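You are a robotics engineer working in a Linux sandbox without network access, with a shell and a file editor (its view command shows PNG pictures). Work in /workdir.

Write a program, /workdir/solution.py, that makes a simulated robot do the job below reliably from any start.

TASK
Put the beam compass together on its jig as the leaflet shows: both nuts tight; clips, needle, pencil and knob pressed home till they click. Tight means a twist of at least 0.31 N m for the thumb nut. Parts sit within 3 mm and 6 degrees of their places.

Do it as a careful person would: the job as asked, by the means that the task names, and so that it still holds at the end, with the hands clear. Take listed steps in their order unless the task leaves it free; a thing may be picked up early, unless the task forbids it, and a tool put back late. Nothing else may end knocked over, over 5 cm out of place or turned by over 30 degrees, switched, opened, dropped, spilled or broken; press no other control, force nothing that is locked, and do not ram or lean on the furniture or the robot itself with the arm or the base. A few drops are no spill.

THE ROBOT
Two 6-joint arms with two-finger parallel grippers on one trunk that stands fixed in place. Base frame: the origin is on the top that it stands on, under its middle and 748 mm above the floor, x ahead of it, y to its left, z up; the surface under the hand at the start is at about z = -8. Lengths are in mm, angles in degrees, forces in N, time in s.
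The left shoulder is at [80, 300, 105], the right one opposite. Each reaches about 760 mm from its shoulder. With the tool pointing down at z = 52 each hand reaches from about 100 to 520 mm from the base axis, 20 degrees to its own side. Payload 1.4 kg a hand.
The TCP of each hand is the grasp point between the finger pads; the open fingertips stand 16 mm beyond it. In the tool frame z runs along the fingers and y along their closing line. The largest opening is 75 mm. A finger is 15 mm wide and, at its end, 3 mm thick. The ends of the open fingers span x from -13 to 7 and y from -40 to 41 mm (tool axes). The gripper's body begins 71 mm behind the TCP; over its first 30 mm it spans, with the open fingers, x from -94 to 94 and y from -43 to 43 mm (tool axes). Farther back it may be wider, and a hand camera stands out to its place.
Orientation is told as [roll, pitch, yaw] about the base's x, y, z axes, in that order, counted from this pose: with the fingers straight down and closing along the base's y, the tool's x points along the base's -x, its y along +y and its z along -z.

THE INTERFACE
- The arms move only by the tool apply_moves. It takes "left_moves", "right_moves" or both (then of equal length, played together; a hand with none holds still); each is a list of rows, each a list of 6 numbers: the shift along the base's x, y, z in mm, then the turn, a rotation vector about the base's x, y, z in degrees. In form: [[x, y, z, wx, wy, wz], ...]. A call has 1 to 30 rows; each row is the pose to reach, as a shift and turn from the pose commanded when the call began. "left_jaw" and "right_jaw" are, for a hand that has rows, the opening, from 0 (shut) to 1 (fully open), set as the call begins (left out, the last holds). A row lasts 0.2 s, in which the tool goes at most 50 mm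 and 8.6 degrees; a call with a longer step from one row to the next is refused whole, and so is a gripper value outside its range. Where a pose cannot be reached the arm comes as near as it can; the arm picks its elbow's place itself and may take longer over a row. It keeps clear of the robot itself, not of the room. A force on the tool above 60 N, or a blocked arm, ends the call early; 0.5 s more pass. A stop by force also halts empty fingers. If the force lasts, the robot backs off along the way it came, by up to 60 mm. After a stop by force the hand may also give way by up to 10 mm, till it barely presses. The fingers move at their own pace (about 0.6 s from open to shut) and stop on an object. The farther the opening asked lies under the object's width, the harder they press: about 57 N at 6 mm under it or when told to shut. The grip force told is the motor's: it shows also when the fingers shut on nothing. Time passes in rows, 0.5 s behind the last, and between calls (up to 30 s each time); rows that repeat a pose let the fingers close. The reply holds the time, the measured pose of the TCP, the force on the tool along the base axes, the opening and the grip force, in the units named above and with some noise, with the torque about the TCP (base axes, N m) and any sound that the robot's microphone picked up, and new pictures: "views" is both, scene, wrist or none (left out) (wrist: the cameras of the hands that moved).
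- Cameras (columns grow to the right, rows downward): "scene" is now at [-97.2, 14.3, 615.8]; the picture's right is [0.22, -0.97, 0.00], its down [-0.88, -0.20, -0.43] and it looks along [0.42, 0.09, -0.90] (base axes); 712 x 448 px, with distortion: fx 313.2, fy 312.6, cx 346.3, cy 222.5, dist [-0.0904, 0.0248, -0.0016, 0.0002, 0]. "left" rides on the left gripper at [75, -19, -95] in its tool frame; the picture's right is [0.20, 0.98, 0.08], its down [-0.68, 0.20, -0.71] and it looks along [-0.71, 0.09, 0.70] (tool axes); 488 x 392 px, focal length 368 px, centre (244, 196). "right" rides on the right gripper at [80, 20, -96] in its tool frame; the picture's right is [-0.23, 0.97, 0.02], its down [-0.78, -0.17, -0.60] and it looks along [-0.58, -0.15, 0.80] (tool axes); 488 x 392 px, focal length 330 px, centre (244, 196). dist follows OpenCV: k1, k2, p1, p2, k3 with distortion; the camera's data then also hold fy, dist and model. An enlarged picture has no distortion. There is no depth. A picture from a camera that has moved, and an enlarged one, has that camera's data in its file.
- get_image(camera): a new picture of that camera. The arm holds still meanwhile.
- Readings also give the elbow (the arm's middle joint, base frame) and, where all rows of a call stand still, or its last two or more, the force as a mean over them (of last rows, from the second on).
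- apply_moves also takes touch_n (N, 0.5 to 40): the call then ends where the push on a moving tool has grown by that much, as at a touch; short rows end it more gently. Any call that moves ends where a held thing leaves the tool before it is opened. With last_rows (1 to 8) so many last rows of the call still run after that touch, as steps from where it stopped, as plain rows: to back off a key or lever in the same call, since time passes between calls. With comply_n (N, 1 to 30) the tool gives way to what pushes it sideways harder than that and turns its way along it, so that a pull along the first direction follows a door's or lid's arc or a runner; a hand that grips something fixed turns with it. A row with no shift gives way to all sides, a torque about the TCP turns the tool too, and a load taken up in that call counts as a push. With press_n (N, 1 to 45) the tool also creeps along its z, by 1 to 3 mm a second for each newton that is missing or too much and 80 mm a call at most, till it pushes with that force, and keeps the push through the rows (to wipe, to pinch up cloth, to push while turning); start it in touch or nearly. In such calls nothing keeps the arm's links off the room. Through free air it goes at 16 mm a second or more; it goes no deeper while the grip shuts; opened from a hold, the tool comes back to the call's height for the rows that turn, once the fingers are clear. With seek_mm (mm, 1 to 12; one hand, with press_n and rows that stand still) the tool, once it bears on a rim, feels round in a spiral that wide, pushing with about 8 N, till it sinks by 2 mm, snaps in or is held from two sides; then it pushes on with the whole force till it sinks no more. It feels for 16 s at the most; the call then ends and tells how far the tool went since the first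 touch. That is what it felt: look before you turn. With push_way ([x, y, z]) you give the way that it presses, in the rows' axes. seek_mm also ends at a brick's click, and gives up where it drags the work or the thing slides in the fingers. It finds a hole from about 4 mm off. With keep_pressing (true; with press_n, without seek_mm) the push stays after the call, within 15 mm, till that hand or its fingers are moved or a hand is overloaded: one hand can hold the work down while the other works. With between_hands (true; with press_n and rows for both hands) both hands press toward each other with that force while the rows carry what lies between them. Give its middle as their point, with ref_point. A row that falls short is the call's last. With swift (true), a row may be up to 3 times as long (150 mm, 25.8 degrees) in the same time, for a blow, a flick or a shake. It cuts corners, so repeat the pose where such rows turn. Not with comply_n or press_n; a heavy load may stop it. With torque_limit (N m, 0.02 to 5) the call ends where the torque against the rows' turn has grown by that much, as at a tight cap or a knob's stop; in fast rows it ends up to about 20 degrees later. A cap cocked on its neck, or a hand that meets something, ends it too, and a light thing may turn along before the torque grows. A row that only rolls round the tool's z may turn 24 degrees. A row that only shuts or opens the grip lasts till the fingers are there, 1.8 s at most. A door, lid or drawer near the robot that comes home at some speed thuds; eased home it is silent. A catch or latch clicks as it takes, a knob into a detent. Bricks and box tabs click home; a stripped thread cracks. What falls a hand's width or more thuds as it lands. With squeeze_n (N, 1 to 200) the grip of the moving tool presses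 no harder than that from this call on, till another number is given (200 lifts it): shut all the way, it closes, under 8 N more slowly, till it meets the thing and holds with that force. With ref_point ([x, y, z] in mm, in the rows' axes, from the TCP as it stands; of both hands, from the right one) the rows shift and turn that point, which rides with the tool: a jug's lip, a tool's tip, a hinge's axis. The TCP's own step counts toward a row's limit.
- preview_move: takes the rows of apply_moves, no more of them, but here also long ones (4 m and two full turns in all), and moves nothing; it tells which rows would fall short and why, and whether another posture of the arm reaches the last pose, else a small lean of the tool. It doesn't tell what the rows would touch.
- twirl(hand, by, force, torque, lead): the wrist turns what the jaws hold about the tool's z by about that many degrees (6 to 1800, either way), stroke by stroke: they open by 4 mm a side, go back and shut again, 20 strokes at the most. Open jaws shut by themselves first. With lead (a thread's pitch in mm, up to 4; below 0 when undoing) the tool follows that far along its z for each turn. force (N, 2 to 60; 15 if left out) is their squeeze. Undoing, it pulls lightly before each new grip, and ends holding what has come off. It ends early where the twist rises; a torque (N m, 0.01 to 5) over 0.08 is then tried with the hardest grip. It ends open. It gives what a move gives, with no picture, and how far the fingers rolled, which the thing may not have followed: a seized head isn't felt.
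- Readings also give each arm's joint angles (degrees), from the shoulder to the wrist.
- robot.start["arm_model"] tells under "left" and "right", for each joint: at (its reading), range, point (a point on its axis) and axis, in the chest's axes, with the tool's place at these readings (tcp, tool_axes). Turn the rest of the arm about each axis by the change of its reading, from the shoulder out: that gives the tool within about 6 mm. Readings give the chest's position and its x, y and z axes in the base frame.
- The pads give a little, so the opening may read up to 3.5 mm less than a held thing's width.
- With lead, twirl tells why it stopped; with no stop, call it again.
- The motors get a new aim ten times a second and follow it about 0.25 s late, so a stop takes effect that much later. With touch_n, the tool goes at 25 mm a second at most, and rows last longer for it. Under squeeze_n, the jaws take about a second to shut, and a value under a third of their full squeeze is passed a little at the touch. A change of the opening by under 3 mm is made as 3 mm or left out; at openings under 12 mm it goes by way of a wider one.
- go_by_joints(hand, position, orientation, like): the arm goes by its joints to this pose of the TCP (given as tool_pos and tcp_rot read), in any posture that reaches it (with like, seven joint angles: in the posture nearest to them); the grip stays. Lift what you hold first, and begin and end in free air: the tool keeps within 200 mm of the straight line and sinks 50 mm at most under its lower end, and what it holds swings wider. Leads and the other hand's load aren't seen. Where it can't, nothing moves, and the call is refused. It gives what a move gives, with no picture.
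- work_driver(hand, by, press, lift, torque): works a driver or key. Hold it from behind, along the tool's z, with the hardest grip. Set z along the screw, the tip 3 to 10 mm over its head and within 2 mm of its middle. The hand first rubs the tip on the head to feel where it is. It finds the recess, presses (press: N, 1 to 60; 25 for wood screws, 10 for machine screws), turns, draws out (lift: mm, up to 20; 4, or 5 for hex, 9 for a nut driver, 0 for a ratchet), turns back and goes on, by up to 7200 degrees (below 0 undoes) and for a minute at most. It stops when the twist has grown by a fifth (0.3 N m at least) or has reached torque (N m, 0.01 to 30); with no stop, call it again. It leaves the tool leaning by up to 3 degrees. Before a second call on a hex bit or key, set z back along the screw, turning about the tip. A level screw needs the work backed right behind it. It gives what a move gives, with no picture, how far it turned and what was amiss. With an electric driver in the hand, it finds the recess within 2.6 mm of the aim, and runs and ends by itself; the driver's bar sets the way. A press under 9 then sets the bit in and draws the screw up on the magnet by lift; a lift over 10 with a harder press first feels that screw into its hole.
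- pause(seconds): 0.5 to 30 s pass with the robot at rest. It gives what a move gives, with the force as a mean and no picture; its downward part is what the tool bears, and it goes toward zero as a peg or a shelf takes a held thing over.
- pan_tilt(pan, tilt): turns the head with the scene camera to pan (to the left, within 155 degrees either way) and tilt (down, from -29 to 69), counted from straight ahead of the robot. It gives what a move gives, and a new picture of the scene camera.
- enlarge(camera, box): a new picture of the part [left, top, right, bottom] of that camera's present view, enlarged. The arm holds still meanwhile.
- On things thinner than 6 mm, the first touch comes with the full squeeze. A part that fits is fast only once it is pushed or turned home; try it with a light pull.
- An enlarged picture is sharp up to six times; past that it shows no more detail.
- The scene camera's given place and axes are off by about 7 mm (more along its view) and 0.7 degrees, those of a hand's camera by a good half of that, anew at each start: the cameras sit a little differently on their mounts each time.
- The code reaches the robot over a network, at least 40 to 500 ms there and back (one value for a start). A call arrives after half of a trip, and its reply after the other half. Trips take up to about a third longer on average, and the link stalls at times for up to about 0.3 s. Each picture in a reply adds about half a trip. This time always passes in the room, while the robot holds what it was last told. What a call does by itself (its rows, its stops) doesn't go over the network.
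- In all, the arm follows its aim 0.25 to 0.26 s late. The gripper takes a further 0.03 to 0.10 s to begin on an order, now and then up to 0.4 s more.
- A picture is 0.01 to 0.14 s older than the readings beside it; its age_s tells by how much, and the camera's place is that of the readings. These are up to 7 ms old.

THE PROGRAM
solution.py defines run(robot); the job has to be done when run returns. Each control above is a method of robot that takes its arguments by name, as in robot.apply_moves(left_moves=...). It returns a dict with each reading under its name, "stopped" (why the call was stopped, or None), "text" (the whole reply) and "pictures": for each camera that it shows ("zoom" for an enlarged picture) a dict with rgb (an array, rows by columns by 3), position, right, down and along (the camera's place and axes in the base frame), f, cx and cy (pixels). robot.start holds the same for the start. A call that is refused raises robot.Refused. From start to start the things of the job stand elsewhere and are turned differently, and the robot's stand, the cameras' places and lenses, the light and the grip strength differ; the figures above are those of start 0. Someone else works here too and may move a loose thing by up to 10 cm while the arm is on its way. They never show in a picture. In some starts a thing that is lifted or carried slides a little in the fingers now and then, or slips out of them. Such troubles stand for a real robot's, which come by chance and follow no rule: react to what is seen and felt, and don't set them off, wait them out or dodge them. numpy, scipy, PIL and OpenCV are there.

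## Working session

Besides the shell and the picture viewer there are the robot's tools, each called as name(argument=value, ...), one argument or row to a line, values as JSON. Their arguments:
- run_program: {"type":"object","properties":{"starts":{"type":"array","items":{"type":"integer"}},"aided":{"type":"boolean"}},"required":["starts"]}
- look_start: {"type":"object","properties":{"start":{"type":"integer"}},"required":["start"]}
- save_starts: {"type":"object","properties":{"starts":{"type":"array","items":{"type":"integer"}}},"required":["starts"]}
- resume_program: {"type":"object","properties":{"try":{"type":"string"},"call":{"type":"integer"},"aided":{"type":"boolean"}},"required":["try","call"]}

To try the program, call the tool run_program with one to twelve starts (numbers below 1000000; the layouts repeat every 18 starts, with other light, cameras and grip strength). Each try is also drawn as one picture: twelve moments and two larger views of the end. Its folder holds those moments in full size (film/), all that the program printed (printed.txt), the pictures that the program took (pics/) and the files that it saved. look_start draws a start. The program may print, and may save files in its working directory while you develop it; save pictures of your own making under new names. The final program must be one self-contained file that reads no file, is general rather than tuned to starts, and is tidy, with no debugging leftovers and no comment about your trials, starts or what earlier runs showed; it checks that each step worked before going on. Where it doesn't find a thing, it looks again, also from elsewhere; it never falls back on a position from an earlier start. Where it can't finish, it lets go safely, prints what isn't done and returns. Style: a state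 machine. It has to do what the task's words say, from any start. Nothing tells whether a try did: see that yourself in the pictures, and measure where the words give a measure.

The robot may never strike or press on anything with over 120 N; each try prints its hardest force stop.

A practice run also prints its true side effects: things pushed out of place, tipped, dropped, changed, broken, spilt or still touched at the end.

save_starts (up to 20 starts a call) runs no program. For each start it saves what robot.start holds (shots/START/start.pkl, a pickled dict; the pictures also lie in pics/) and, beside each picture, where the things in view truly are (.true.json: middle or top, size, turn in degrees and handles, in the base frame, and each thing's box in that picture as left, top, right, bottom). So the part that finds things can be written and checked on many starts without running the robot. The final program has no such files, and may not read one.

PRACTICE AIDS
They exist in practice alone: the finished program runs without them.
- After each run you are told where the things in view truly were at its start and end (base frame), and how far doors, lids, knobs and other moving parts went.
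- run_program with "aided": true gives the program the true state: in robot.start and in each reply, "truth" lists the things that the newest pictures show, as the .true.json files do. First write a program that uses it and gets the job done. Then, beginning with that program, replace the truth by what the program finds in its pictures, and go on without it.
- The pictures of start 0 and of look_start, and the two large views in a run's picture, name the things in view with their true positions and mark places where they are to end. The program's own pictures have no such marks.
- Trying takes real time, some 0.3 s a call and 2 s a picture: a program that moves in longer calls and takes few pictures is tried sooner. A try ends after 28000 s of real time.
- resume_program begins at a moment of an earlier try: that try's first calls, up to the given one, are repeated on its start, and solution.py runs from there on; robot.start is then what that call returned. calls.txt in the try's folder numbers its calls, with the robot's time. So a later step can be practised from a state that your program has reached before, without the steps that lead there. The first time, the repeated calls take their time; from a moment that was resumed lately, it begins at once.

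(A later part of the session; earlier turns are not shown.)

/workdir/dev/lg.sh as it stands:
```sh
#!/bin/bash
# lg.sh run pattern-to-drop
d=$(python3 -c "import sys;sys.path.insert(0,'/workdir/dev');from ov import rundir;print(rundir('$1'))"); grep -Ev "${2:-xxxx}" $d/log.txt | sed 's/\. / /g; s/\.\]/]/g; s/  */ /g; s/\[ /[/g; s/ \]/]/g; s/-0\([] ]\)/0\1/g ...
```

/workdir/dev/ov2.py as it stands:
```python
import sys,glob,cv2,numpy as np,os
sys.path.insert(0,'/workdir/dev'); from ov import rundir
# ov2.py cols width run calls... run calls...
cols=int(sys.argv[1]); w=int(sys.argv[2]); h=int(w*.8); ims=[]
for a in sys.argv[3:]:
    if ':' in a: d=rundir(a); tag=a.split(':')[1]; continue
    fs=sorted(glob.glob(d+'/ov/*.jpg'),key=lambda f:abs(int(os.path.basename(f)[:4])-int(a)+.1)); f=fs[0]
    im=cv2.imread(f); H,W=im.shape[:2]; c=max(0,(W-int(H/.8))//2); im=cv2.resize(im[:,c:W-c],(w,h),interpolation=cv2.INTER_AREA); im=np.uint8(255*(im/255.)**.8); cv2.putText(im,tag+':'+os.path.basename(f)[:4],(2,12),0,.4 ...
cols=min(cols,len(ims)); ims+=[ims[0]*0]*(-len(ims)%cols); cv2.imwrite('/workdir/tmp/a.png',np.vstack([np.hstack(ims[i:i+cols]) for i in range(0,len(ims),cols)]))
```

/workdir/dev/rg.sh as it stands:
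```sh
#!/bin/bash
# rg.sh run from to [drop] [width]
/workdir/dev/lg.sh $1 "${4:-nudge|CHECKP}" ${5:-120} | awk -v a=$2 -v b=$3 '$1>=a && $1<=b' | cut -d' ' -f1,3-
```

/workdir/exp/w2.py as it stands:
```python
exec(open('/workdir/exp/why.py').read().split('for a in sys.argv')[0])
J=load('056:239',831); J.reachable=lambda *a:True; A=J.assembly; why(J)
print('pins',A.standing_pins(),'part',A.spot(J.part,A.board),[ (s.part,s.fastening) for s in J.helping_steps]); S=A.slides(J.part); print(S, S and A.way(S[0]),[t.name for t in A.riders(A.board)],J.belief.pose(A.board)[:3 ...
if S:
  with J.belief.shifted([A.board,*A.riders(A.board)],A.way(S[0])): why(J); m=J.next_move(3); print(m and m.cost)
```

```bash
cd /workdir && cat src/g_arms.py
```

```text
# --------------------------------------------------------------------------- moving

JOINT_SIGNS = {"left": np.array([-1, 1, 1, 1, 1, 1]), "right": np.array([1, 1, 1, 1, -1, -1])}
JOINT_ZEROS = np.array([0, -0.12, 90, 90, 90, 0])
FRICTION_LAG = np.array([0.48, 0.35, 0.35, 0.7, 0.6, 0.65])
LAG_PER_LOAD = np.array([0, 0.122, 0.122, 0.2, 1.05, 0])
SLOWNESS = np.array([0, 0, 0, 0.6, 0.7, 0.7])
SHORT_PULSE_GAIN = np.array([0.3, 0.35, 0.5, 0.3, 0.25, 0.35])
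LONG_PULSE_GAIN = np.array([0.8, 1, 1, 0.85, 0.72, 0.8])
STIFFNESS = np.array([1.35, 1.35, 1.35, 0.15, 0.15, 0.15])
PARKED = {"left": np.array([15.0, -15, -20, -12, 0, 0]), "right": np.array([-15.0, -15, -20, -12, 0, 0])}
MOST_ROWS = 30
MOST_WINDUP, MOST_TURN = 24.5, 37.5  # degrees; a joint or a tool that trails its command by more counts as blocked


class Trouble(Exception):
    """A step cannot go on as planned."""


class Stopped(Trouble):
    """The robot ended a move early."""


class Missing(Trouble):
    """A thing is not where it was believed to be."""

    def __init__(self, thing):
        super().__init__(thing)
        self.thing = thing

    def __str__(self):
        return f"the {self.thing.name} is not where it should be"


class Unreachable(Missing):
    """A thing cannot be moved on from where it is believed to be."""

    def __str__(self):
        return f"no hand can bring the {self.thing.name} to its place"


class Link:
    """The robot's controls and its latest readings."""

    def __init__(self, robot):
        self.robot, self.reading, self.clicked = robot, robot.start, False

    def call(self, name, **arguments):
        try:
            reply = getattr(self.robot, name)(**arguments)
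        except self.robot.Refused as refusal:
            raise Trouble(f"{name} was refused: {refusal}") from refusal
        if "left_tool_pos" in reply:
            self.reading = reply
        self.clicked |= bool(re.search("heard.*(snap|click)", reply["text"]))
        return reply

    def tool(self, hand):
        roll, pitch, yaw = self.reading[f"{hand}_tcp_rot"]
        axes = rotation(Z * yaw) @ rotation(Y * pitch) @ rotation(X * roll) @ FINGERS_DOWN
        return frame(self.reading[f"{hand}_tool_pos"], axes)

    def joints(self, hand):
        """The joint readings, made finer by the reading of the tool's place."""
        joints = (np.delete(self.reading[f"{hand}_joint angles"], 2) - JOINT_ZEROS) * JOINT_SIGNS[hand]
        frames = link_frames(hand, joints)
        slopes, miss = joint_slopes(frames, frames[6, :3, 3])[:3], (self.tool(hand) - frames[6])[:3, 3]
        return joints + slopes.T @ np.linalg.solve(slopes @ slopes.T + 9 * np.eye(3), miss)

    def opening(self, hand):
        return self.reading[f"{hand}_opening"]

    def force(self, hand):
        return np.array(self.reading[f"{hand}_wrist_force"])

    def moment(self, hand):
        return np.array(self.reading[f"{hand}_moment"])


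def finger_probes():
    """Balls (x, y, z, radius) over the finger on the side of +y, with the jaws shut."""
    sections = np.array([(*xs, *ys, z) for xs, ys, z in FINGER_SECTIONS])
    balls = []
    for z in (15.8, 13, 9, 4, -2, -9, -17, -26, -36, -47, -59, -70):
        x0, x1, y0, y1 = (np.interp(z, sections[:, 4], column) for column in sections.T[:4])
        xs = np.linspace(x0, x1, 2 + int((x1 - x0) / (6 - z / 10)))
        balls += [(x, y, z, (16 - z) / 20) for x in xs for y in (y0, y1)]
    return np.array(balls)


class Room:
    """Tells how far an arm and its load keep from everything else."""

    FINGER = finger_probes()
    GRIPPER = [(x, y, -88, 22) for x in (-79, -53, -27, -1) for y in (-28, 0, 28)] + [(-44, 0, -130, 42)]
    GRIPPER += [(-89, y, z, 10) for y in (-39, 0, 39) for z in (-75, -95, -115)]

    def __init__(self, belief, eyes, jig):
        self.belief, self.eyes, self.jig = belief, eyes, jig
        self.fixtures = [(MAST, frame(), 1)] + [(PEDESTAL, frame(foot), 1) for foot in ARM_FOOT.values()]

    def table(self):
        return self.belief.pose(self.jig) if self.jig.located else frame()

    def obstacles(self, hand, ignored=(), with_arm=True):
        things = [(shape, self.belief.pose(thing), self.belief.size(thing))
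                  for thing in self.belief.located() if (hand is None or thing.carrier != hand) and thing not in ignored
                  for shape in (thing.kind.shape, thing.kind.fittings) if shape]
        other_arm = [(shape, pose, 1) for other in HANDS if other != hand for shape, pose in self.eyes.body(other)]
        return things + self.fixtures + (other_arm if with_arm else [])

    def hand_probes(self, hand, opening):
        camera = carry(self.eyes.mount[hand], -14 * Z)
        bracket = [(*(camera * (share, share, 1)), radius) for share, radius in ((0.3, 20), (0.6, 22), (1, 30))]
        finger = self.FINGER + np.multiply.outer(opening, [(0, 0.5, 0, 0)])
        body = np.zeros(finger.shape[:-2] + (1, 1)) + (self.GRIPPER + bracket)
        return np.concatenate([finger, finger * (1, -1, 1, 1), body], axis=-2)

    def load_probes(self, thing, pose):
        points = carry(pose, thinned(thing.kind.shape.points, 120) * self.belief.scale)
        return np.c_[points, np.zeros(len(points))]

    def distances(self, points, obstacles, reach):
        """Distance of each point from the table and the obstacles; exact up to its reach."""
        nearest, reach = carry(inverse(self.table()), points)[:, 2], np.float32(reach)
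        low, high = points.min(axis=0), points.max(axis=0)
        for shape, pose, size in obstacles:
            middle = carry(pose, shape.middle * size)
            if length(middle - np.clip(middle, low, high)) < shape.radius * size + reach.max():
                local = np.float32(carry(inverse(pose), points) / size)
                outside = np.maximum.reduce([*(np.abs(local - shape.middle) - (shape.high - shape.low) / 2).T])
                near = np.flatnonzero(outside * size < reach)
                for solid in shape.solids if len(near) else ():
                    nearest[near] = np.minimum(nearest[near], solid.distance(local[near]) * size)
        return nearest

    def gaps(self, hand, joints, probes, obstacles, widest):
        """The narrowest gap at each row of joint angles; exact up to the widest that matters."""
        frames, points, radii = self.belief.frames(hand, np.atleast_2d(joints)), [], []
        for link, balls in {6: probes, **ARM_PROBES}.items():
            points.append(balls[..., :3] @ frames[:, link, :3, :3].transpose(0, 2, 1) + frames[:, link, None, :3, 3])
            radii.append(np.broadcast_to(balls[..., 3], points[-1].shape[:2]))
        points, radii = np.hstack(points).reshape(-1, 3), np.hstack(radii).ravel()
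        return (self.distances(points, obstacles, radii + widest) - radii).reshape(len(frames), -1).min(axis=1)

    def sight(self, hand, joints, points, obstacles):
        """How far, up to 15 mm, the camera's line of sight to a point keeps clear at each row of joint angles."""
        cameras = (self.belief.frames(hand, np.atleast_2d(joints))[:, 6] @ self.eyes.mount[hand])[:, :3, 3]
        lines = np.linspace(points, cameras, 24)[5:]
        return np.minimum(self.distances(lines.reshape(-1, 3), obstacles, 15).reshape(len(lines), -1).min(axis=0), 15)


class Arm:
    """Moves one arm to true poses, leading each joint by the lag that its friction causes."""

    def __init__(self, hand, link, belief, room):
        self.hand, self.link, self.belief, self.room = hand, link, belief, room
        self.told, self.ways = link.tool(hand), np.zeros(6)
        self.lags = {way: FRICTION_LAG.copy() for way in (-1, 1)}
        belief.read_joints(hand, link.joints(hand))

    @property
    def joints(self):
        return self.belief.links[self.hand]

    @property
    def motors(self):
        return self.belief.joints[self.hand]

    @property
    def pose(self):
        return self.belief.pose(self.hand)

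    @property
    def opening(self):
        return self.link.opening(self.hand)

    def held(self):
        return [thing for thing in self.belief.located() if thing.carrier == self.hand]

    def joints_at(self, tools, margin=-np.inf):
        """The joint angles for true tool poses, kept by a margin within their range."""
        return np.clip(self.belief.joints_to_reach(self.hand, tools)[0], *(JOINT_RANGE + (margin, -margin)).T)

    def call(self, name, **arguments):
        reply = self.link.call(name, **arguments)
        self.belief.read_joints(self.hand, self.link.joints(self.hand))
        return reply

    def relax(self):
        """Tells the arm to stay where it is, which ends every push and makes its commanded pose known."""
        reading, told = self.link.reading, self.link.tool(self.hand)
        try:
            self.call("go_by_joints", hand=self.hand, position=reading[f"{self.hand}_tool_pos"],
                      orientation=reading[f"{self.hand}_tcp_rot"], like=reading[f"{self.hand}_joint angles"])
        except Trouble:
            if length(self.link.force(self.hand)) > 12:
                return
        self.told = told

    def rows(self, poses):
        """Poses as rows that count from the commanded pose, their turns running on beyond half a circle."""
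        rows = [np.zeros(6)]
        for pose in poses:
            row = step_between(self.told, pose)
            beyond = row - np.r_[0, 0, 0, 360 * unit(row[3:])]
            rows.append(min(row, beyond, key=lambda each: length(each - rows[-1])))
        return {f"{self.hand}_moves": np.array(rows[1:]).tolist()}

    def play(self, commands, opening=None, **options):
        """Commands these joint angles, one row each."""
        if opening is not None:
            options[f"{self.hand}_jaw"] = float(np.clip(opening / WIDEST_OPENING, 0, 1))
        poses = tool_pose(self.hand, np.clip(commands, *JOINT_RANGE.T))
        for part in np.array_split(poses, math.ceil(len(poses) / MOST_ROWS)):
            steps = [step_between(*pair) for pair in zip([self.told, *part], part)]
            swift = any(length(step[:3]) > 48 or length(step[3:]) > 8.2 for step in steps)
            reply = self.call("apply_moves", **self.rows(part), swift=swift, **options)
            self.told = part[-1]
            if reply["stopped"] or "short" in reply["text"]:
                self.relax()
                raise Stopped(f"the {self.hand} arm did not get there: {reply['stopped'] or 'out of reach'}")
        return reply

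    def reaches(self, *tools):
        """Whether the robot itself finds up to three tool poses clear of its body and its other arm."""
        goals = self.joints_at(np.array(tools), 0)
        poses = tool_pose(self.hand, np.vstack([np.linspace(self.motors, self.raised(goals[0], 80), 7), goals]))
        return not re.search(r"short: row [\d, ]*(8|9|10)", self.link.call("preview_move", **self.rows(poses))["text"])

    def lead(self, motors, share=1):
        """How far a command leads the motors to make up for this share of their friction, which grows with load."""
        lags = np.where(self.ways > 0, self.lags[1], self.lags[-1])
        loaded = LAG_PER_LOAD * joint_loads(self.hand, motors)
        return share * self.ways * (lags + np.abs(loaded)) - 0.28 * loaded

    def resting(self, steps=0):
        """A command that leaves the motors at rest so far from where they are, at the end of their slack."""
        return self.motors + steps + self.lead(self.motors, 0.3)

    def set_jaw(self, opening, **options):
        self.play([self.resting()] * 3, opening, **options)

    def follow(self, waypoints, pace, opening=None, free=True, **options):
        """Goes through these joint angles at a pace in mm per row."""
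        corners = np.vstack([self.joints, waypoints])
        fine = np.vstack([np.linspace(a, b, 9)[1:] for a, b in zip(corners, corners[1:])])
        fine = np.vstack([corners[:1], fine])
        poses = tool_pose(self.hand, fine)
        shifts, turns = np.linalg.norm([step_between(*pair).reshape(2, 3) for pair in zip(poses, poses[1:])], axis=2).T
        spans = np.maximum(shifts, 4.8 * np.maximum(turns, np.abs(np.diff(fine, axis=0)).max(axis=1)))
        way = np.r_[0, np.cumsum(spans + 1e-6)]
        shares = np.linspace(0, 1, math.ceil(1.2 * way[-1] / pace) + 1)[1:]
        shares -= 0.2 * np.sin(2 * np.pi * shares) / (2 * np.pi)
        path = np.array([np.interp(shares * way[-1], way, column) for column in fine.T]).T
        commands, reached, idle, dwell = [], self.joints, np.full(6, np.inf), 4 if pace > 12 else 2
        for joints in [*path, *[path[-1]] * (dwell + 1)]:
            step = np.where(np.abs(joints - reached) > np.where(idle, 0.15, 0.03), joints - reached, 0)
            self.ways = np.where(step, np.sign(step), self.ways)
            reached, idle = reached + step, np.where(step, 0, idle + 1)
            motors = np.where(idle < np.inf, reached + self.ways * BACKLASH, self.motors)
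            lead = self.lead(motors, np.where(idle > dwell, 0.3, 1)) + np.clip(SLOWNESS * step, -1, 1)
            commands.append(motors + lead)
        self.play(commands, opening, **options)
        if free:
            self.learn(0.6 * (idle <= dwell + 2) * (reached - self.joints) * self.ways)

    def slide(self, goal, pace=5, **options):
        """Moves the tool along a straight line."""
        count = 1 + int(length(step_between(self.pose, goal)) / 12)
        poses = np.array([blend(self.pose, goal, k / count) for k in range(1, count + 1)])
        self.follow(self.joints_at(poses, 1), pace, **options)

    def circle(self, goal, radius):
        """Leads the command once round a pose, which pulls a caught tool gently to all sides."""
        poses = np.array([*(moved(goal, shift) for shift in circle(radius, 0, sides=10)), goal])
        self.play(self.joints_at(poses))

    def raised(self, joints, height):
        """Joint angles with the wrist higher and nearer to the shoulder, the tool turned as little as may be."""
        pose = tool_pose(self.hand, joints)
        outward = (link_frames(self.hand, joints)[3, :3, 3] - ARM_FOOT[self.hand]) * (1, 1, 0)
        inward = np.clip((length(outward) - 280) / 200, 0, 1) * max(height - 50, 0)
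        return np.clip(joints_for(self.hand, moved(pose, Z * height - unit(outward) * inward))[0],
                       *(JOINT_RANGE + (3, -3)).T)

    def gaps(self, joints, opening):
        """The narrowest gap, up to 30 mm, that the arm and its load have at each row of joint angles."""
        probes = [self.room.hand_probes(self.hand, max(self.opening, opening or 0))]
        probes = np.vstack(probes + [self.room.load_probes(thing, thing.pose) for thing in self.held()])
        return self.room.gaps(self.hand, joints, probes, self.room.obstacles(self.hand), 30)

    def travel(self, goal, opening=None):
        """Goes to joint angles through free air, drawing back and rising as far as is needed."""
        ends, routes = self.gaps([self.joints, goal], opening), []
        back = self.joints_at(self.pose @ frame(-45 * Z), 1)
        for first, height in itertools.product((self.joints, back), (0, 40, 80, 130, 190, 260)):
            corners = [self.joints, first, *(self.raised(end, height) for end in (first, goal) if height), goal]
            path = np.vstack([np.linspace(a, b, 3 + int(np.abs(b - a).max() / 3))
                              for a, b in zip(corners, corners[1:])])
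            places = tool_pose(self.hand, path)[:, :3, 3]
            wanted = [gap - 1 + 0.3 * np.linalg.norm((places - end) * (1, 1, 0.1), axis=1)
                      for gap, end in zip(ends, places[[0, -1]])]
            gaps = self.gaps(path, opening)
            routes.append((max((np.minimum(np.minimum(*wanted), 25) - gaps).max(), 0), gaps.min(), corners[1:]))
            if routes[-1][0] == 0:
                break
        _, narrowest, corners = min(routes, key=lambda route: route[0])
        if narrowest < min(ends[0] - 2, max(ends[1] - 2, -2), 4):
            raise Trouble(f"the {self.hand} arm has no free way")
        self.follow(corners, 33, opening)

    def nudge(self, steps):
        """Turns the joints by small steps, with pulses just beyond their friction."""
        before, moving, short = self.motors, steps != 0, np.abs(steps) < 0.3
        self.ways = np.where(moving, np.sign(steps), self.ways)
        gain, rest = np.where(short, SHORT_PULSE_GAIN, LONG_PULSE_GAIN), self.resting(steps)
        extra = np.minimum(np.abs(steps) * (1 / gain - 1), np.where(short, 1.2, 0.2))
        pulse = np.where(moving, before + steps + self.lead(before) + self.ways * extra, rest)
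        self.play([pulse] + [np.where(short, rest, pulse)] * (0 if short.all() else 3) + [rest])
        self.learn(moving * (before + steps - self.motors) * self.ways * np.where(short, 1.2, 0.7))

    def learn(self, shortfall):
        for way, lags in self.lags.items():
            lags += (self.ways == way) * np.clip(shortfall, -0.5, 0.5)
            np.clip(lags, FRICTION_LAG - 0.4, FRICTION_LAG + 0.9, out=lags)

    def correct(self, miss, point, tolerance):
        """Takes away a small shift and turn of a point on the tool, sparing the joints that cannot step so finely."""
        slopes = joint_slopes(self.belief.frames(self.hand, self.joints), point)
        slopes, miss, choices = np.linalg.solve(tolerance, slopes), np.linalg.solve(tolerance, miss), []
        scatter = np.sum(slopes ** 2, axis=0) * np.array([0.12, 0.12, 0.14, 0.05, 0.05, 0.08]) ** 2
        for used in list(itertools.product((0, 1), repeat=6))[1:]:
            steps = np.linalg.solve((slopes * used).T @ (slopes * used) + 0.02 * np.eye(6), (slopes * used).T @ miss)
            choices.append((np.sum((slopes @ steps - miss) ** 2) + scatter @ used, steps))
        steps = min(choices, key=lambda each: each[0])[1]
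        if np.abs(steps).max() > 2.5:
            self.follow([self.joints + steps], 4)
        else:
            self.nudge(0.85 * steps)

    def lowering(self, point):
        """How a point on the tool moves, for each mm that it sinks, when the shoulder alone lowers it."""
        slopes = joint_slopes(self.belief.frames(self.hand, self.joints), point)[:, 1]
        return slopes / -slopes[2]

    def dip(self, point, depth, pace=2):
        """Lowers or lifts a point with the shoulder alone, so that the other joints keep their aim."""
        self.follow([self.joints + np.eye(6)[1] * length(self.lowering(point)[3:]) * depth], pace, free=depth < 0)

    def windup(self, joints):
        """How far beyond its place each joint is told to go, per newton with which the fingertips push each way."""
        frames = self.belief.frames(self.hand, joints)
        return np.degrees(joint_slopes(frames, carry(frames[6], 10 * Z))[:3]) / 1000 / STIFFNESS

    def wound(self, joints, force):
        """The command that pushes with a force, which is slanted where the arm cannot be wound up so far."""
        slants = np.vstack([circle(radius, 0, sides=36) for radius in range(21)])
        windups = (force + slants) @ self.windup(joints)
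        turns = np.linalg.norm(windups @ joint_axes(link_frames(self.hand, joints)), axis=1)
        excess = np.maximum(np.maximum(turns / MOST_TURN, np.abs(windups).max(axis=1) / MOST_WINDUP), 1)
        return joints + (windups / excess[:, None])[excess.argmin()]

    def can_push(self, tool, standoff, force):
        """Whether the robot lets the tool come to a pose and push down there with this force."""
        wound, back = self.wound(self.joints_at(tool), -force * Z), tool @ frame(-Z * standoff)
        return self.reaches(moved(back, 45 * Z), back, self.belief.frames(self.hand, wound)[6])

    def push(self, joints, force):
        """Winds the joints up, or back, until the tool pushes with this force."""
        start, goal = joints_for(self.hand, self.told)[0], self.wound(joints, force)
        ramp = np.linspace(start, goal, 2 + int(np.abs(goal - start).max() / 2.5))
        self.play([*ramp[1:], goal, goal])
```

```bash
cd /workdir && dev/rg.sh 056:229 715 775 'nudge|CHECKP' 170; (timeout 200 python3 exp/w2.py 2>&1 | tail -20)
```

```text
715 exam scene clip 2 0.11 [310 -71 18] up [0 0.8 0.6]
716 exam scene clip 2 0.05 [436 -174 7] up [-0.1 -0.3 -0.9]
717 exam scene clip 2 0.17 [322 -82 29] up [-0.1 0.3 1]
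717 see scene clip 2 True [0.75 e0.78 b0.80 c0.92 sh0.90 su0] d 0.4mm 0.0deg
722 see right beam board True [0.80 e0.82 b0.82 c0.99 sh0.51 su5] d 3.9mm 0.4deg
722 see right pencil True [0.83 e0.87 b0.88 c0.92 sh0.65 su3] d 5.1mm 1.1deg
722 see right needle True [0.96 e0.96 b0.96 c0.99 sh0.43 su0] d 0.8mm 0.8deg
723 exam right clip 2 0.9 [223 -183 9] up [-1 -0.1 -0.1]
723 see right clip 2 True [0.91 e0.91 b0.91 c1.00 sh1.00 su0] d 0.0mm 0.1deg
723 exam settle clip 2 [0.6 0.1 -1.8]
723 PLAN clip 2 right set_down cost 16.3 open 36 lean 39/37 cpu 7.2
725 PLAN clip 2 right set_down cost 17.9 open 36 lean 39/37 cpu 4.9
728 see right beam board True [0.84 e0.85 b0.85 c0.99 sh0.52 su3] d 0.7mm 0.3deg
728 see right pencil True [0.85 e0.88 b0.88 c0.92 sh0.45 su0] d 0.6mm 0.1deg
728 see right needle True [0.91 e0.97 b0.99 c0.85 sh0.11 su0] d 0.5mm 0.2deg
729 see right clip 2 True [0.72 e0.76 b0.76 c0.96 sh1.00 su7] d 0.7mm 0.6deg
731 see right clip 2 True [0.75 e0.78 b0.80 c0.95 sh1.00 su6] d 0.9mm 0.6deg
731 miss [0.6 1.22 0.43 -0.43 -0.07 0] F [1.6 0.5 0.4]
731 aim 1 0.5
733 see right clip 2 True [0.73 e0.76 b0.77 c0.94 sh1.00 su5] d 0.5mm 0.5deg
733 miss [0.01 -0.31 -0.68 -0.36 0.01 -0.19] F [2.5 1.2 -1.5]
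733 aim 1 0.7
738 see right clip 2 True [0.88 e0.93 b0.94 c0.92 sh0.72 su6] d 0.5mm 1.1deg
739 PLAN clip 2 right set_down cost 13.0 open 0 lean 39/37 cpu 2.7
742 see right clip 2 True [0.93 e0.95 b0.95 c0.97 sh0.74 su2] d 0.6mm 0.5deg
743 see right jig True [0.84 e0.87 b0.87 c0.99 sh0.38 su9] d 2.9mm 0.2deg
745 see right jig True [0.81 e0.84 b0.84 c0.98 sh0.39 su8] d 2.0mm 0.4deg
745 miss [-0.45 2.62 1.85 -0.25 0.1 -0.32] F [-0.6 0.9 1.1]
745 aim 1 0.9
746 dip 7.7 6.4 [-0.1 -0.6 1.7]
749 see right clip 2 True [0.30 e0.43 b0.44 c0.78 sh0.95 su30] [0.75 e0.88 b0.88 c1.00 sh0.90 su32] d 17.9mm 14.0deg
750 see scene beam board True [0.90 e0.92 b0.92 c0.97 sh0.51 su3] d 3.7mm 0.2deg
751 see scene head board True [0.95 e0.96 b0.96 c0.99 sh1.00 su0] d 1.2mm 0.0deg
752 see scene jig True [0.89 e0.90 b0.90 c0.98 sh0.21 su2] d 0.0mm 0.0deg
753 see scene clip 2 None d 0.0mm 0.0deg
760 see left jig True [0.92 e0.92 b0.92 c1.00 sh0.15 su1] d 0.9mm 0.1deg
761 exam left clip 2 -0.15 [234 79 15] up [0.1 0 1]
763 exam left clip 2 0.16 [283 100 20] up [0 1 0.2]
766 exam right clip 2 0.28 [285 76 15] up [-0.4 -0.2 -0.9]
766 TROUBLE approach the clip 2 is not where it was
773 see scene jig True [0.88 e0.89 b0.89 c0.99 sh0.22 su0] d 0.0mm 0.0deg
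773 see scene needle head True [0.71 e0.76 b0.83 c0.82 sh0.50 su0] d 0.0mm 0.0deg
773 see scene nut 1 True [0.87 e0.87 b0.88 c0.99 sh0.94 su1] d 0.5mm 2.1deg
773 tipped [0.2 -0.3 0.2 -1.2 -0.7 0]
774 see scene jig True [0.80 e0.81 b0.81 c0.98 sh0.22 su0] d 0.0mm 0.0deg
774 see scene pencil head True [0.73 e0.78 b0.83 c0.85 sh0.49 su0] d 0.0mm 0.0deg
774 see scene nut 2 True [0.85 e0.86 b0.88 c0.96 sh0.94 su0] d 0.7mm 1.6deg
774 tipped [0.1 -0.5 0.4 -1.5 0.3 0]
775 see scene beam board True [0.94 e0.95 b0.95 c0.98 sh0.93 su0] d 0.4mm 0.2deg
clip 2 None 0.2 [ 163. -264.    1.] up [-1.    0.   -0.01]
   left at 13/53d/-18jig 17/45d/-16needle 21/53d/-18needle
   left goal 0/7d/-1beam 0/0d/-1beam 0/0d/-1nut 1 0/7d/3nut 1 0/15d/-2beam
   right at 1/23d/-18needle 2/30d/-11needle 2/38d/-11beam boa 3/15d/-13needle 3/45d/-13jig
   right goal 1/23d/7nut 1 1/15d/10nut 1 2/30d/3nut 1 2/22d/-2beam 2/15d/-2beam
pins {'pencil': array([   5.07, -110.09,   11.58]), 'needle': array([ -46.38, -110.87,   16.62])} part [  -4.59 -154.28    6.74] [('pencil', 'stow'), ('needle', 'stow')]
[] [] ['pencil', 'needle', 'knob'] [ 311.35 -256.82   -5.76] [276.85   7.37  -6.35]
```

```bash
cd /workdir && cat src/h_planner.py; free -m
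```

```text
# --------------------------------------------------------------------------- choosing a grasp

PITCHES = np.arange(-180, 180, 7.5)
SKEWS = list(itertools.product((0, -18, 18), (0, -15, 15, -30, 30, -42, 42), (0, 3.5)))
RELEASE_TILTS = (0, -8, 8, -15, 15)
STOPOVER_SPOTS = [(x, -44, 21.8) for x in (-120, 0, 120)] + [(x, 100, 0) for x in (-110, 0, 110)] + [(0, -125, 0)]
STOPOVER_COST = 6
KEPT_OFF_THE_FEET = (((-38, 0, -80), 137), ((80, 0, -120), 85))
PRESSING_SAG = 6
STRETCHED_ELBOW = -35
UNSURVEYED = Shape([box((150, 400), 300, (0, 60), "paper")], spacing=100)


@dataclass
class Move:
    """A hand takes a thing, with its tool at a pose that counts from the thing, and brings it to the target.

    There it does what the ending names, after which the thing has the pose of the place."""
    hand: str
    tool: np.ndarray
    width: float
    opening: float
    standoff: float
    cost: float
    target: np.ndarray = None
    place: np.ndarray = None
    ending: str = "insert"


@dataclass
class Options:
    """Tool poses, by variant and grip, for taking or giving a thing at one place, with the costs for each hand.

    splays: how much wider the thing is in each variant, where the jaws come at it askew."""
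    tools: np.ndarray
    costs: np.ndarray
    splays: np.ndarray
    leeway: np.ndarray
    spares: tuple = (20, 13, 8)
    neighbours: list = None
    openings: dict = field(default_factory=dict)

    def __post_init__(self):
        self.least = self.costs.min(axis=1)

    def charge(self, index, costs):
        self.costs[index] = costs
        self.least = self.costs.min(axis=1)


@lru_cache
def grips_of(kind, scale):
    """Tool poses in the thing's frame; of each the jaws' width, the way back that clears the thing, and its flaw."""
    found = []
    for grip, side, pitch in itertools.product(kind.grips, (-1, 1), PITCHES):
        along = rotation(grip.axis * pitch) @ (-Z if abs(grip.axis[2]) < 0.5 else Y)
        depth = grip.reach * scale - FINGERTIP - 2.5 * abs(math.sin(pitch * math.pi / 90))
        tool = frame(np.array(grip.point) * scale + along * depth,
                     np.c_[np.cross(side * grip.axis, along), side * grip.axis, along])
        inside = carry(inverse(tool), thinned(kind.shape.points, 200) * scale)
        standoff = FINGERTIP - inside[np.abs(inside[:, 0]) < 25, 2].min()
        if standoff < 55:
            found.append((tool, grip.width * scale, standoff + 6, grip.flaw))
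    return [np.array(column) for column in zip(*found)]


def cheapest_route(taking, giving, toll):
    """The cost of up to four moves, and (role, hand, place, grip) of both ends of each; role 0 takes, 1 gives.

    Costs go by hand, place and grip. Place 0 is the start for taking and the goal for giving."""
    onward, levels = np.r_[0, np.full(giving.shape[1] - 1, np.inf)], []
    for _ in range(4):
        holding = giving + onward[:, None]
        lying = taking + holding.min(axis=1, keepdims=True)
        onward, levels = np.r_[0, lying.min(axis=(0, 2))[1:] + toll], [(lying, holding), *levels]
    total, place, route = lying[:, 0].min(), 0, []
    for lying, holding in levels:
        side, grip = np.unravel_index(lying[:, place].argmin(), lying[:, place].shape)
        route.append((0, side, place, grip))
        place = holding[side, :, grip].argmin()
        route.append((1, side, place, grip))
        if place == 0:
            break
    return total, route


class Planner:
    """Finds grasps on one thing that bring it to a goal, if need be by way of stopovers or of the other hand."""

    def __init__(self, room, thing, lift=0, shunned=()):
        self.room, self.belief, self.thing, self.lift, self.shunned = room, room.belief, thing, lift, shunned
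        self.pose, self.twins = self.belief.pose(thing), twins_of(thing.kind, self.belief.scale)
        self.grips, self.widths, self.standoffs, self.flaws = grips_of(thing.kind, round(self.belief.scale, 2))
        self.present = np.zeros(len(self.grips), bool)
        self.obstacles = room.obstacles(None, [thing], with_arm=False)
        for board in (each for each in self.belief.located() if each.kind.fittings):
            middle = self.belief.pose(board)[:3, 3]
            beyond = frame(middle, Z * math.copysign(90, middle[1] - room.table()[1, 3]))
            if UNSURVEYED.clearance(carry(inverse(beyond), room.eyes.corners(thing))).min() > 35:
                self.obstacles.append((UNSURVEYED, beyond, 1))

    def add_present_grip(self):
        grip = inverse(self.thing.pose)
        like = np.abs(self.twins[:, None] @ self.grips - grip)[..., :3].sum(axis=(2, 3)).min(axis=0).argmin()
        self.grips, self.present = np.vstack([self.grips, [grip]]), np.r_[self.present, True]
        self.widths, self.standoffs = (np.r_[each, each[like]] for each in (self.widths, self.standoffs))
        self.flaws = np.r_[self.flaws, 0]

    def strain(self, hand, tools, grips):
        """A cost of each tool pose, endless unless the arm also reaches it lifted and drawn back."""
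        poses = np.array([tools] * 3)
        poses[1, :, 2, 3] += self.lift
        poses[2, :, :3, 3] -= tools[:, :3, 2] * self.standoffs[grips, None]
        joints, margins = self.belief.joints_to_reach(hand, poses)
        margin = (margins - np.maximum(STRETCHED_ELBOW - joints[..., 2], 0) / 6).min(axis=0)
        lean = np.degrees(np.arccos(np.clip(-tools[:, 2, 2], -1, 1)))
        cost = np.minimum(lean / 25, 2) * lean / 25 + (np.maximum(14 - margin, 0) / 7) ** 2
        cost += (joints[0, :, 5] / 100) ** 2 + (joints[0, :, 4] / 45) ** 4
        cost += ((self.grips[grips] @ (0, 0, FINGERTIP, 1))[:, 0] / 25) ** 2 + self.flaws[grips]
        cost += 12 * np.maximum(tools[:, 2] @ self.room.eyes.mount[hand][:, 2] + 0.35, 0)
        for foot, (point, radius) in itertools.product(ARM_FOOT.values(), KEPT_OFF_THE_FEET):
            room = np.linalg.norm((tools[:, :3] @ (*point, 1) - foot)[:, :2], axis=1) - radius
            cost += np.where(room > 0, (np.maximum(24 - room, 0) / 7) ** 2, np.inf)
        for failed_hand, failed in self.shunned:
            cost += (failed_hand == hand) * 8 * np.exp(-np.sum((joints[0] - failed) ** 2, axis=1) / 25 ** 2)
        return np.where(margin > 3 * ~self.present[grips], cost, np.inf)

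    def options(self, poses, extras=0, skews=SKEWS[:1], leeway=0.1, **limits):
        """The options where the thing has one of these poses.

        A skewed grip is turned and drawn back at the tips. It serves less well where the jaws have to tip the thing."""
        skewed = np.array([frame(Z * (13 - back), (lean, 0, roll)) @ frame(-Z * 13) for lean, roll, back in skews])
        tools = (poses[:, None] @ self.grips @ skewed[:, None, None]).reshape(-1, len(self.grips), 4, 4)
        skewing = np.sum(np.abs(np.divide(skews, (14, 16, 3))) ** 3, axis=1, keepdims=True)
        tipping = tools[..., 2, 1] - np.tile((poses[:, None] @ self.grips)[..., 2, 1], (len(skews), 1))
        extras = (skewing + extras + np.zeros(len(poses))).reshape(-1, 1) + (tipping / 0.23) ** 4
        upright = -tools[..., 2, 2] > np.where(tools[..., 2, 3] < 50, 0.55, -0.15)
        costs = np.full((2, *upright.shape), np.inf)
        for cost, hand in zip(costs, HANDS):
            cost[upright] = self.strain(hand, tools[upright], np.nonzero(upright)[1]) + extras[upright]
        splays = np.repeat([min(abs(roll) / 4, 7) for _, roll, _ in skews], len(poses))
        return Options(tools, costs, splays, np.maximum(leeway, 3.5 * self.present), **limits)

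    def gaps(self, hand, tools, jaws, hopeful, fingers=True):
        """The narrowest gap, up to 5 mm, at each of the tool poses that are hopeful."""
        gaps, hopeful = np.full(len(tools), -100.0), np.flatnonzero(hopeful)
        for some in (hopeful[k:k + 200] for k in range(0, len(hopeful), 200)):
            probes = self.room.hand_probes(hand, jaws[some])
            probes = probes if fingers else probes[:, probes[0, :, 2] < -12]
            joints = self.belief.joints_to_reach(hand, tools[some])[0]
            gaps[some] = self.room.gaps(hand, joints, probes, self.obstacles, 5)
        return gaps

    def weigh_crowding(self, options, side):
        """Adds the nearness of other things to one hand's costs, with the best opening for each option.

        The leeway holds only for the fingers' ends, and only at the end of the way in."""
        hand, costs = HANDS[side], options.costs[side]
        index = np.nonzero(costs < max(32, costs.min() + 15))
        tools, widths, leeway = options.tools[index], self.widths[index[1]], options.leeway[index[1]]
        joints = self.belief.joints_to_reach(hand, tools)[0]
        best, openings = np.full(len(tools), np.inf), np.zeros(len(tools))
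        gaps = shut = self.gaps(hand, tools, widths, best)
        for spare in options.spares[::-1]:
            jaws = widths + options.splays[index[0]] + spare
            gaps = np.minimum(self.gaps(hand, tools, jaws, 0.5 - gaps < leeway), shut)
            cost = np.minimum((np.maximum(5 - gaps, 0) / 2.5) ** 2, 4) + (options.spares[0] - spare) / 10
            cost += np.where(0.5 - gaps < leeway, 8 * np.maximum(0.5 - gaps, 0) / leeway, np.inf)
            best, openings = np.minimum(cost, best), np.where(cost < best, jaws, openings)
        for back, height in ((0, 0), (1, 0), (1, 22), (1, 45)):
            poses = tools.copy()
            poses[:, :3, 3] += Z * height - tools[:, :3, 2] * back * self.standoffs[index[1], None]
            best[self.gaps(hand, poses, openings, best < np.inf, back) < 0.4 - 2 * self.present[index[1]]] = np.inf
        if len(joints):
            best += 5 * (self.room.sight(hand, joints, options.tools[index][:, :3] @ (0, 0, 12, 1), self.obstacles) < 0)
        if options.neighbours and len(joints):
            gaps = self.room.gaps(hand, joints, self.room.hand_probes(hand, openings), options.neighbours, 28)
            best += (np.maximum(28 - gaps, 0) / 14) ** 3
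        crowding, options.openings[side] = np.full(costs.shape, np.inf), np.zeros(costs.shape)
        crowding[index], options.openings[side][index] = best, openings
        options.charge(side, costs + crowding)

    def move(self, options, side, grip, *rest):
        variant = options.costs[side, :, grip].argmin()
        return Move(HANDS[side], inverse(self.pose) @ options.tools[variant, grip], self.widths[grip],
                    options.openings[side][variant, grip], self.standoffs[grip], *rest)

    def free_spots(self):
        """Poses in which the thing can stand on the jig's dark base or on the table, and whether it is the base."""
        kind, scale, jig = self.thing.kind, self.belief.scale, self.room.table()
        ups = (self.pose @ self.twins)[:, 2, :3] * kind.stubby
        rests = [(turn, span) for turn, span in kind.rests if turn in kind.stands or max(ups @ rotation(turn)[2]) > 0.9]
        for spot, (turn, span) in itertools.product(np.array(STOPOVER_SPOTS), rests):
            for yaw in range(0, span, 30):
                pose = jig @ kind.resting(turn, yaw, spot * scale, scale)
                points = carry(pose, thinned(kind.shape.points, 100) * scale)
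                if self.room.distances(points + 9 * Z, self.obstacles, 9).min() > 8:
                    yield pose, spot[2] > 0

    def stopovers(self):
        """(pose, ending, options to take, options to give). A stubby thing rights itself when let go at a tilt."""
        kind, corners = self.thing.kind, self.thing.kind.shape.corners * self.belief.scale
        for pose, dark in self.free_spots():
            giving = taking = self.options(pose @ self.twins, dark * kind.stubby)
            if kind.stubby and abs(pose[2, 1]) < 0.1:
                tilts = np.multiply(RELEASE_TILTS, 1 + abs(pose[2, 0]))
                poses = np.vstack([pose @ self.twins @ frame(turn=Y * tilt) for tilt in tilts])
                poses[:, 2, 3] -= (corners @ poses[:, 2, :3].T).min(axis=0)
                giving = self.options(poses, np.repeat(np.abs(RELEASE_TILTS) / 8, len(self.twins)), spares=(11,))
            yield pose, "set_down", taking, giving

    def handovers(self):
        """Stopovers in the air, where the hands lean away from each other. Only the beam has room for both."""
        for ahead, yaw, roll in itertools.product((300, 360) * (self.thing.kind is BEAM), (-20, 0, 20), (-45, 45)):
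            pose = frame((ahead, 0, 190), Z * yaw) @ frame(turn=X * roll)
            giving, taking = self.options(pose @ self.twins), self.options(pose @ self.twins)
            for options, side in ((giving, int(roll < 0)), (taking, int(roll > 0))):
                options.charge(1 - side, np.inf)
                options.charge((side, options.tools[..., 1, 2] * (2 * side - 1) < 0.5), np.inf)
            yield pose, "hand_over", taking, giving

    def search(self, places, toll, reachable):
        """The first move of the cheapest route, or None. Crowding is weighed only where a route leads."""
        poses, endings, *roles = zip(*places)
        while True:
            total, route = cheapest_route(*(np.stack([each.least for each in role], axis=1) for role in roles), toll)
            if total == np.inf:
                return None
            ends = [(roles[role][place], side, grip) for role, side, place, grip in route]
            unweighed = [(options, side) for options, side, _ in ends if side not in options.openings]
            if unweighed:
                self.weigh_crowding(*unweighed[0])
                continue
            for options, side, grip in ends[int(self.present[ends[0][2]]):2]:
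                variant = options.costs[side, :, grip].argmin()
                if not reachable(HANDS[side], options.tools[variant, grip]):
                    options.charge((side, variant, grip), np.inf)
                    break
            else:
                move, place = self.move(*ends[0], total), route[1][2]
                move.target = options.tools[variant, grip] @ inverse(move.tool)
                move.place, move.ending = poses[place], endings[place]
                return move

    def first_move(self, goal, screwed, leeway, stops, reachable, giver=None):
        """How to begin bringing the thing to its goal, or None.

        The leeway allows for doubt about where it lies. A giver holds the thing out for the other hand."""
        holder = self.thing.carrier if self.thing.carrier in HANDS and not giver else None
        if holder:
            self.add_present_grip()

        def start(skews):
            options = self.options(self.pose @ self.twins, 0, skews, leeway=leeway)
            if holder:
                options.charge(..., np.inf)
                options.charge((HANDS.index(holder), 0, -1), 0)
                options.openings = dict.fromkeys((0, 1), np.zeros(options.costs.shape[1:]))
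            if giver:
                options.charge(HANDS.index(giver), np.inf)
                options.neighbours = [(shape, pose, 1) for shape, pose in self.room.eyes.body(giver)]
            return options

        end = self.options(goal @ self.twins, spares=(9,))
        if screwed:
            end.charge((..., np.abs(end.tools[..., 2, 0] + 0.19) > np.where(self.present, 0.33, 0.2)), np.inf)
            end.charge(..., end.costs + 10 * np.isinf(end.costs).mean(axis=1, keepdims=True) - 6)
        toll = STOPOVER_COST * (1 + stops)
        move = self.search([(goal, "insert", start(SKEWS[:1]), end)], toll, reachable)
        if move is None or move.cost > toll + 3:
            first = goal, "insert", start(SKEWS if self.thing.kind.stubby and not holder else SKEWS[:1]), end
            move = self.search([first, *self.stopovers(), *self.handovers()], toll, reachable)
        return move

    def sliding_move(self, goal, reachable):
        """A move that takes the thing to the goal's spot without turning the hand, or None."""
        here, there = (self.options(frame(pose[:3, 3], self.pose[:3, :3]) @ self.twins) for pose in (self.pose, goal))
        here.charge(..., here.costs + there.costs)
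        return self.search([(goal, "slide", here, here)], 0, reachable)

    def pushing_grips(self, hand, neighbours=(), spares=(20, 13)):
        """Clearly different grips on the seated thing, the best for pushing down first, well off the neighbours."""
        self.pose = moved(self.belief.pose(self.thing), -Z * PRESSING_SAG)
        options, side = self.options(self.pose @ self.twins, spares=spares, neighbours=neighbours), HANDS.index(hand)
        frames = link_frames(hand, self.belief.joints_to_reach(hand, options.tools)[0])
        levers = np.cross(joint_axes(frames), frames[..., 6:, :3, 3] - frames[..., :6, :3, 3])[..., 3:5, 2]
        options.charge(side, options.costs[side] + np.sum((levers / 85) ** 4, axis=-1))
        self.weigh_crowding(options, side)
        moves = []
        while len(moves) < 6 and options.least[side].min() < np.inf:
            moves.append(self.move(options, side, options.least[side].argmin(), options.least[side].min()))
            alike = np.sum(options.tools[..., :3, :3] * (self.pose @ moves[-1].tool)[:3, :3], axis=(2, 3)) > 2.88
            options.charge((side, alike), np.inf)
        if not moves:
            raise Trouble(f"the {hand} hand finds no grip on the {self.thing.name}")
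        return moves
               total        used        free      shared  buff/cache   available
Mem:            3983         423        3517          13         310        3560
Swap:              0           0           0
```

```bash
cd /workdir && python3 dev/ov2.py 3 480 056:229 733 738 742 745 749 753; grep -n "CLIP = " -A14 src/c_parts.py; grep -n "HOLDER_SEATS" src/*.py | head -3; sed -n '/def loosen/,/def absorb/p' src/e_belief.py | head -80
```

```text
190:CLIP = Kind(clip_shape(), [((0, 90, 0), 360), ((90, 0, 0), 360), (UPRIGHT, 180), ((180, 0, 0), 180)],
191-            [Grip((0, 0, 13), Y, 16, 4), Grip((0, 0, 14), X, 14, 3), Grip((0, 0, 10), Z, 20, 5, 2),
192-             Grip((0, 0, 3), Y, 16, 3.5, 3)], [(0, 0, 180)], (UPRIGHT, (0, 90, 0)), flat=True, stubby=True)
193-NEEDLE, PENCIL = pin_kind(needle_shape()), pin_kind(pencil_shape())
194-KNOB = Kind(knob_shape(), [((84, 0, 0), 360), (UPRIGHT, 1), ((180, 0, 0), 1)], [Grip((0, 0, 20), Y, 24, 7)],
195-            stands=(UPRIGHT, (84, 0, 0)), round=True, stubby=True)
196-
197-
198-# --------------------------------------------------------------------------- the robot's own body
199-
200-FINGER_SECTIONS = (((-84, 6.3), (4.6, 28.6), -71), ((-54.75, 6.2), (2.57, 18.9), -39.5),
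201-                   ((-29.5, 5.9), (0.61, 7.53), -11.55), ((-6.15, 5.84), (-0.2, 2.98), 14.5),
202-                   ((-4.6, 5), (0.5, 2.2), 15.8))
203-FINGERTIP, WIDEST_OPENING = 16.0, 75.0
204-
src/c_parts.py:6:HOLDER_SEATS = [(-47.3, -117.1, 12), (3.2, -117.1, 12)]
src/c_parts.py:165:    holders = [turned([(10.8, 8), (10.8, 64)], "pine", seat[:2]) for seat in HOLDER_SEATS]
src/c_parts.py:166:    bores = [(circle(4.7, 64, seat[:2]), Z) for seat in HOLDER_SEATS]
    def loosen(self, name, covariance):
        self.covariance[self.slots[name], self.slots[name]] += covariance

    def freedom(self, thing, shift, turn):
        """Covariance of a thing's unseen motion, in its own axes.

        One that rests hardly tilts or rises, and a flat one in the jaws only slides along them."""
        if thing.carrier not in HANDS:
            shift = np.multiply(shift, (1, 1, 0.3 if thing.carrier is None and thing.kind.stubby else 1))
            return turned_spread(self.pose(thing)[:3, :3].T, spread(shift, (0.2 * turn, 0.2 * turn, turn)))
        if thing.kind.flat:
            return turned_spread(thing.pose[:3, :3].T, spread((shift, 0.05, shift), (0.05, turn, 0.05)))
        return spread(shift, turn)

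    def stir(self, thing, shift, turn):
        self.loosen(thing, self.freedom(thing, shift, turn))

    def forget(self, owner, *names):
        for slot in (self.slots[owner, name] for name in names):
            self.values[slot], self.placed = self.first_values[slot], {}
            self.covariance[slot] = self.first_covariance[slot]
            self.covariance[:, slot] = self.first_covariance[:, slot]

    def doubt_errors(self, hand, share):
        """Takes back some trust in what has been learnt about an arm."""
        for name in ("foot", "joints", "sag"):
            slot = self.slots[hand, name]
            self.loosen((hand, name), share ** 2 * self.first_covariance[slot, slot])

    def read_joints(self, hand, joints):
        """Takes new joint readings. The farther the arm went, the more of its small errors are forgotten."""
        travel = np.abs(joints - self.joints.get(hand, joints))
        self.joints[hand], self.placed = joints, {}
        self.links[hand] = np.clip(self.links.get(hand, joints), joints - BACKLASH, joints + BACKLASH)
        slot, kept = self.slots[hand, "play"], 0.95 * np.exp(-travel / 0.7 - travel.max() / 30)
        self.values[slot] *= kept
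        self.covariance[slot] *= kept[:, None]
        self.covariance[:, slot] *= kept
        self.loosen((hand, "play"), np.diag((1 - kept ** 2) * JOINT_PLAY ** 2))
        self.loosen((hand, "joints"), np.diag(travel * 0.006 ** 2))
        self.loosen((hand, "foot"), spread(0.02, 0.001) * travel.max())

    def corrected(self, pose, slopes, name):
        """A pose with one of the filter's corrections applied, and its twist per unit of each unknown."""
        slot, slopes = self.slots[name], slopes + np.zeros((6, len(self.values)))
        pose = pose @ frame(self.values[slot][:3], self.values[slot][3:])
        slopes[:, slot] = twists(pose)
        return pose, slopes

    def joint_errors(self, hand, joints):
        offset, sag, play = (self.values[self.slots[hand, name]] for name in ("joints", "sag", "play"))
        return offset + sag * joint_loads(hand, joints) + play

    def footing(self, hand):
        """The motion that takes an arm from where it is meant to stand to where it does, with slopes."""
        foot, slopes = self.corrected(frame(ARM_FOOT[hand]), 0, (hand, "foot"))
        return foot @ frame(-ARM_FOOT[hand]), slopes

    def frames(self, hand, joints):
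        """The true frames of the links and the tool at these joint readings."""
        return self.footing(hand)[0] @ link_frames(hand, joints + self.joint_errors(hand, joints))

    def true_tool(self, hand, joints):
        frames, slopes = self.frames(hand, joints), self.footing(hand)[1]
        for name, factor in (("joints", 1), ("play", 1), ("sag", joint_loads(hand, joints))):
            slopes[:, self.slots[hand, name]] = joint_slopes(frames, 0) * factor
        return frames[6], slopes

    def place(self, what):
        """Pose and slopes of a hand's tool or of a thing."""
        if what not in self.placed:
            if what is None:
                self.placed[what] = np.eye(4), np.zeros((6, len(self.values)))
            elif what in HANDS:
                self.placed[what] = self.true_tool(what, self.links[what])
            else:
                pose, slopes = self.place(what.carrier)
                self.placed[what] = self.corrected(pose @ what.pose, slopes, what)
        return self.placed[what]
```

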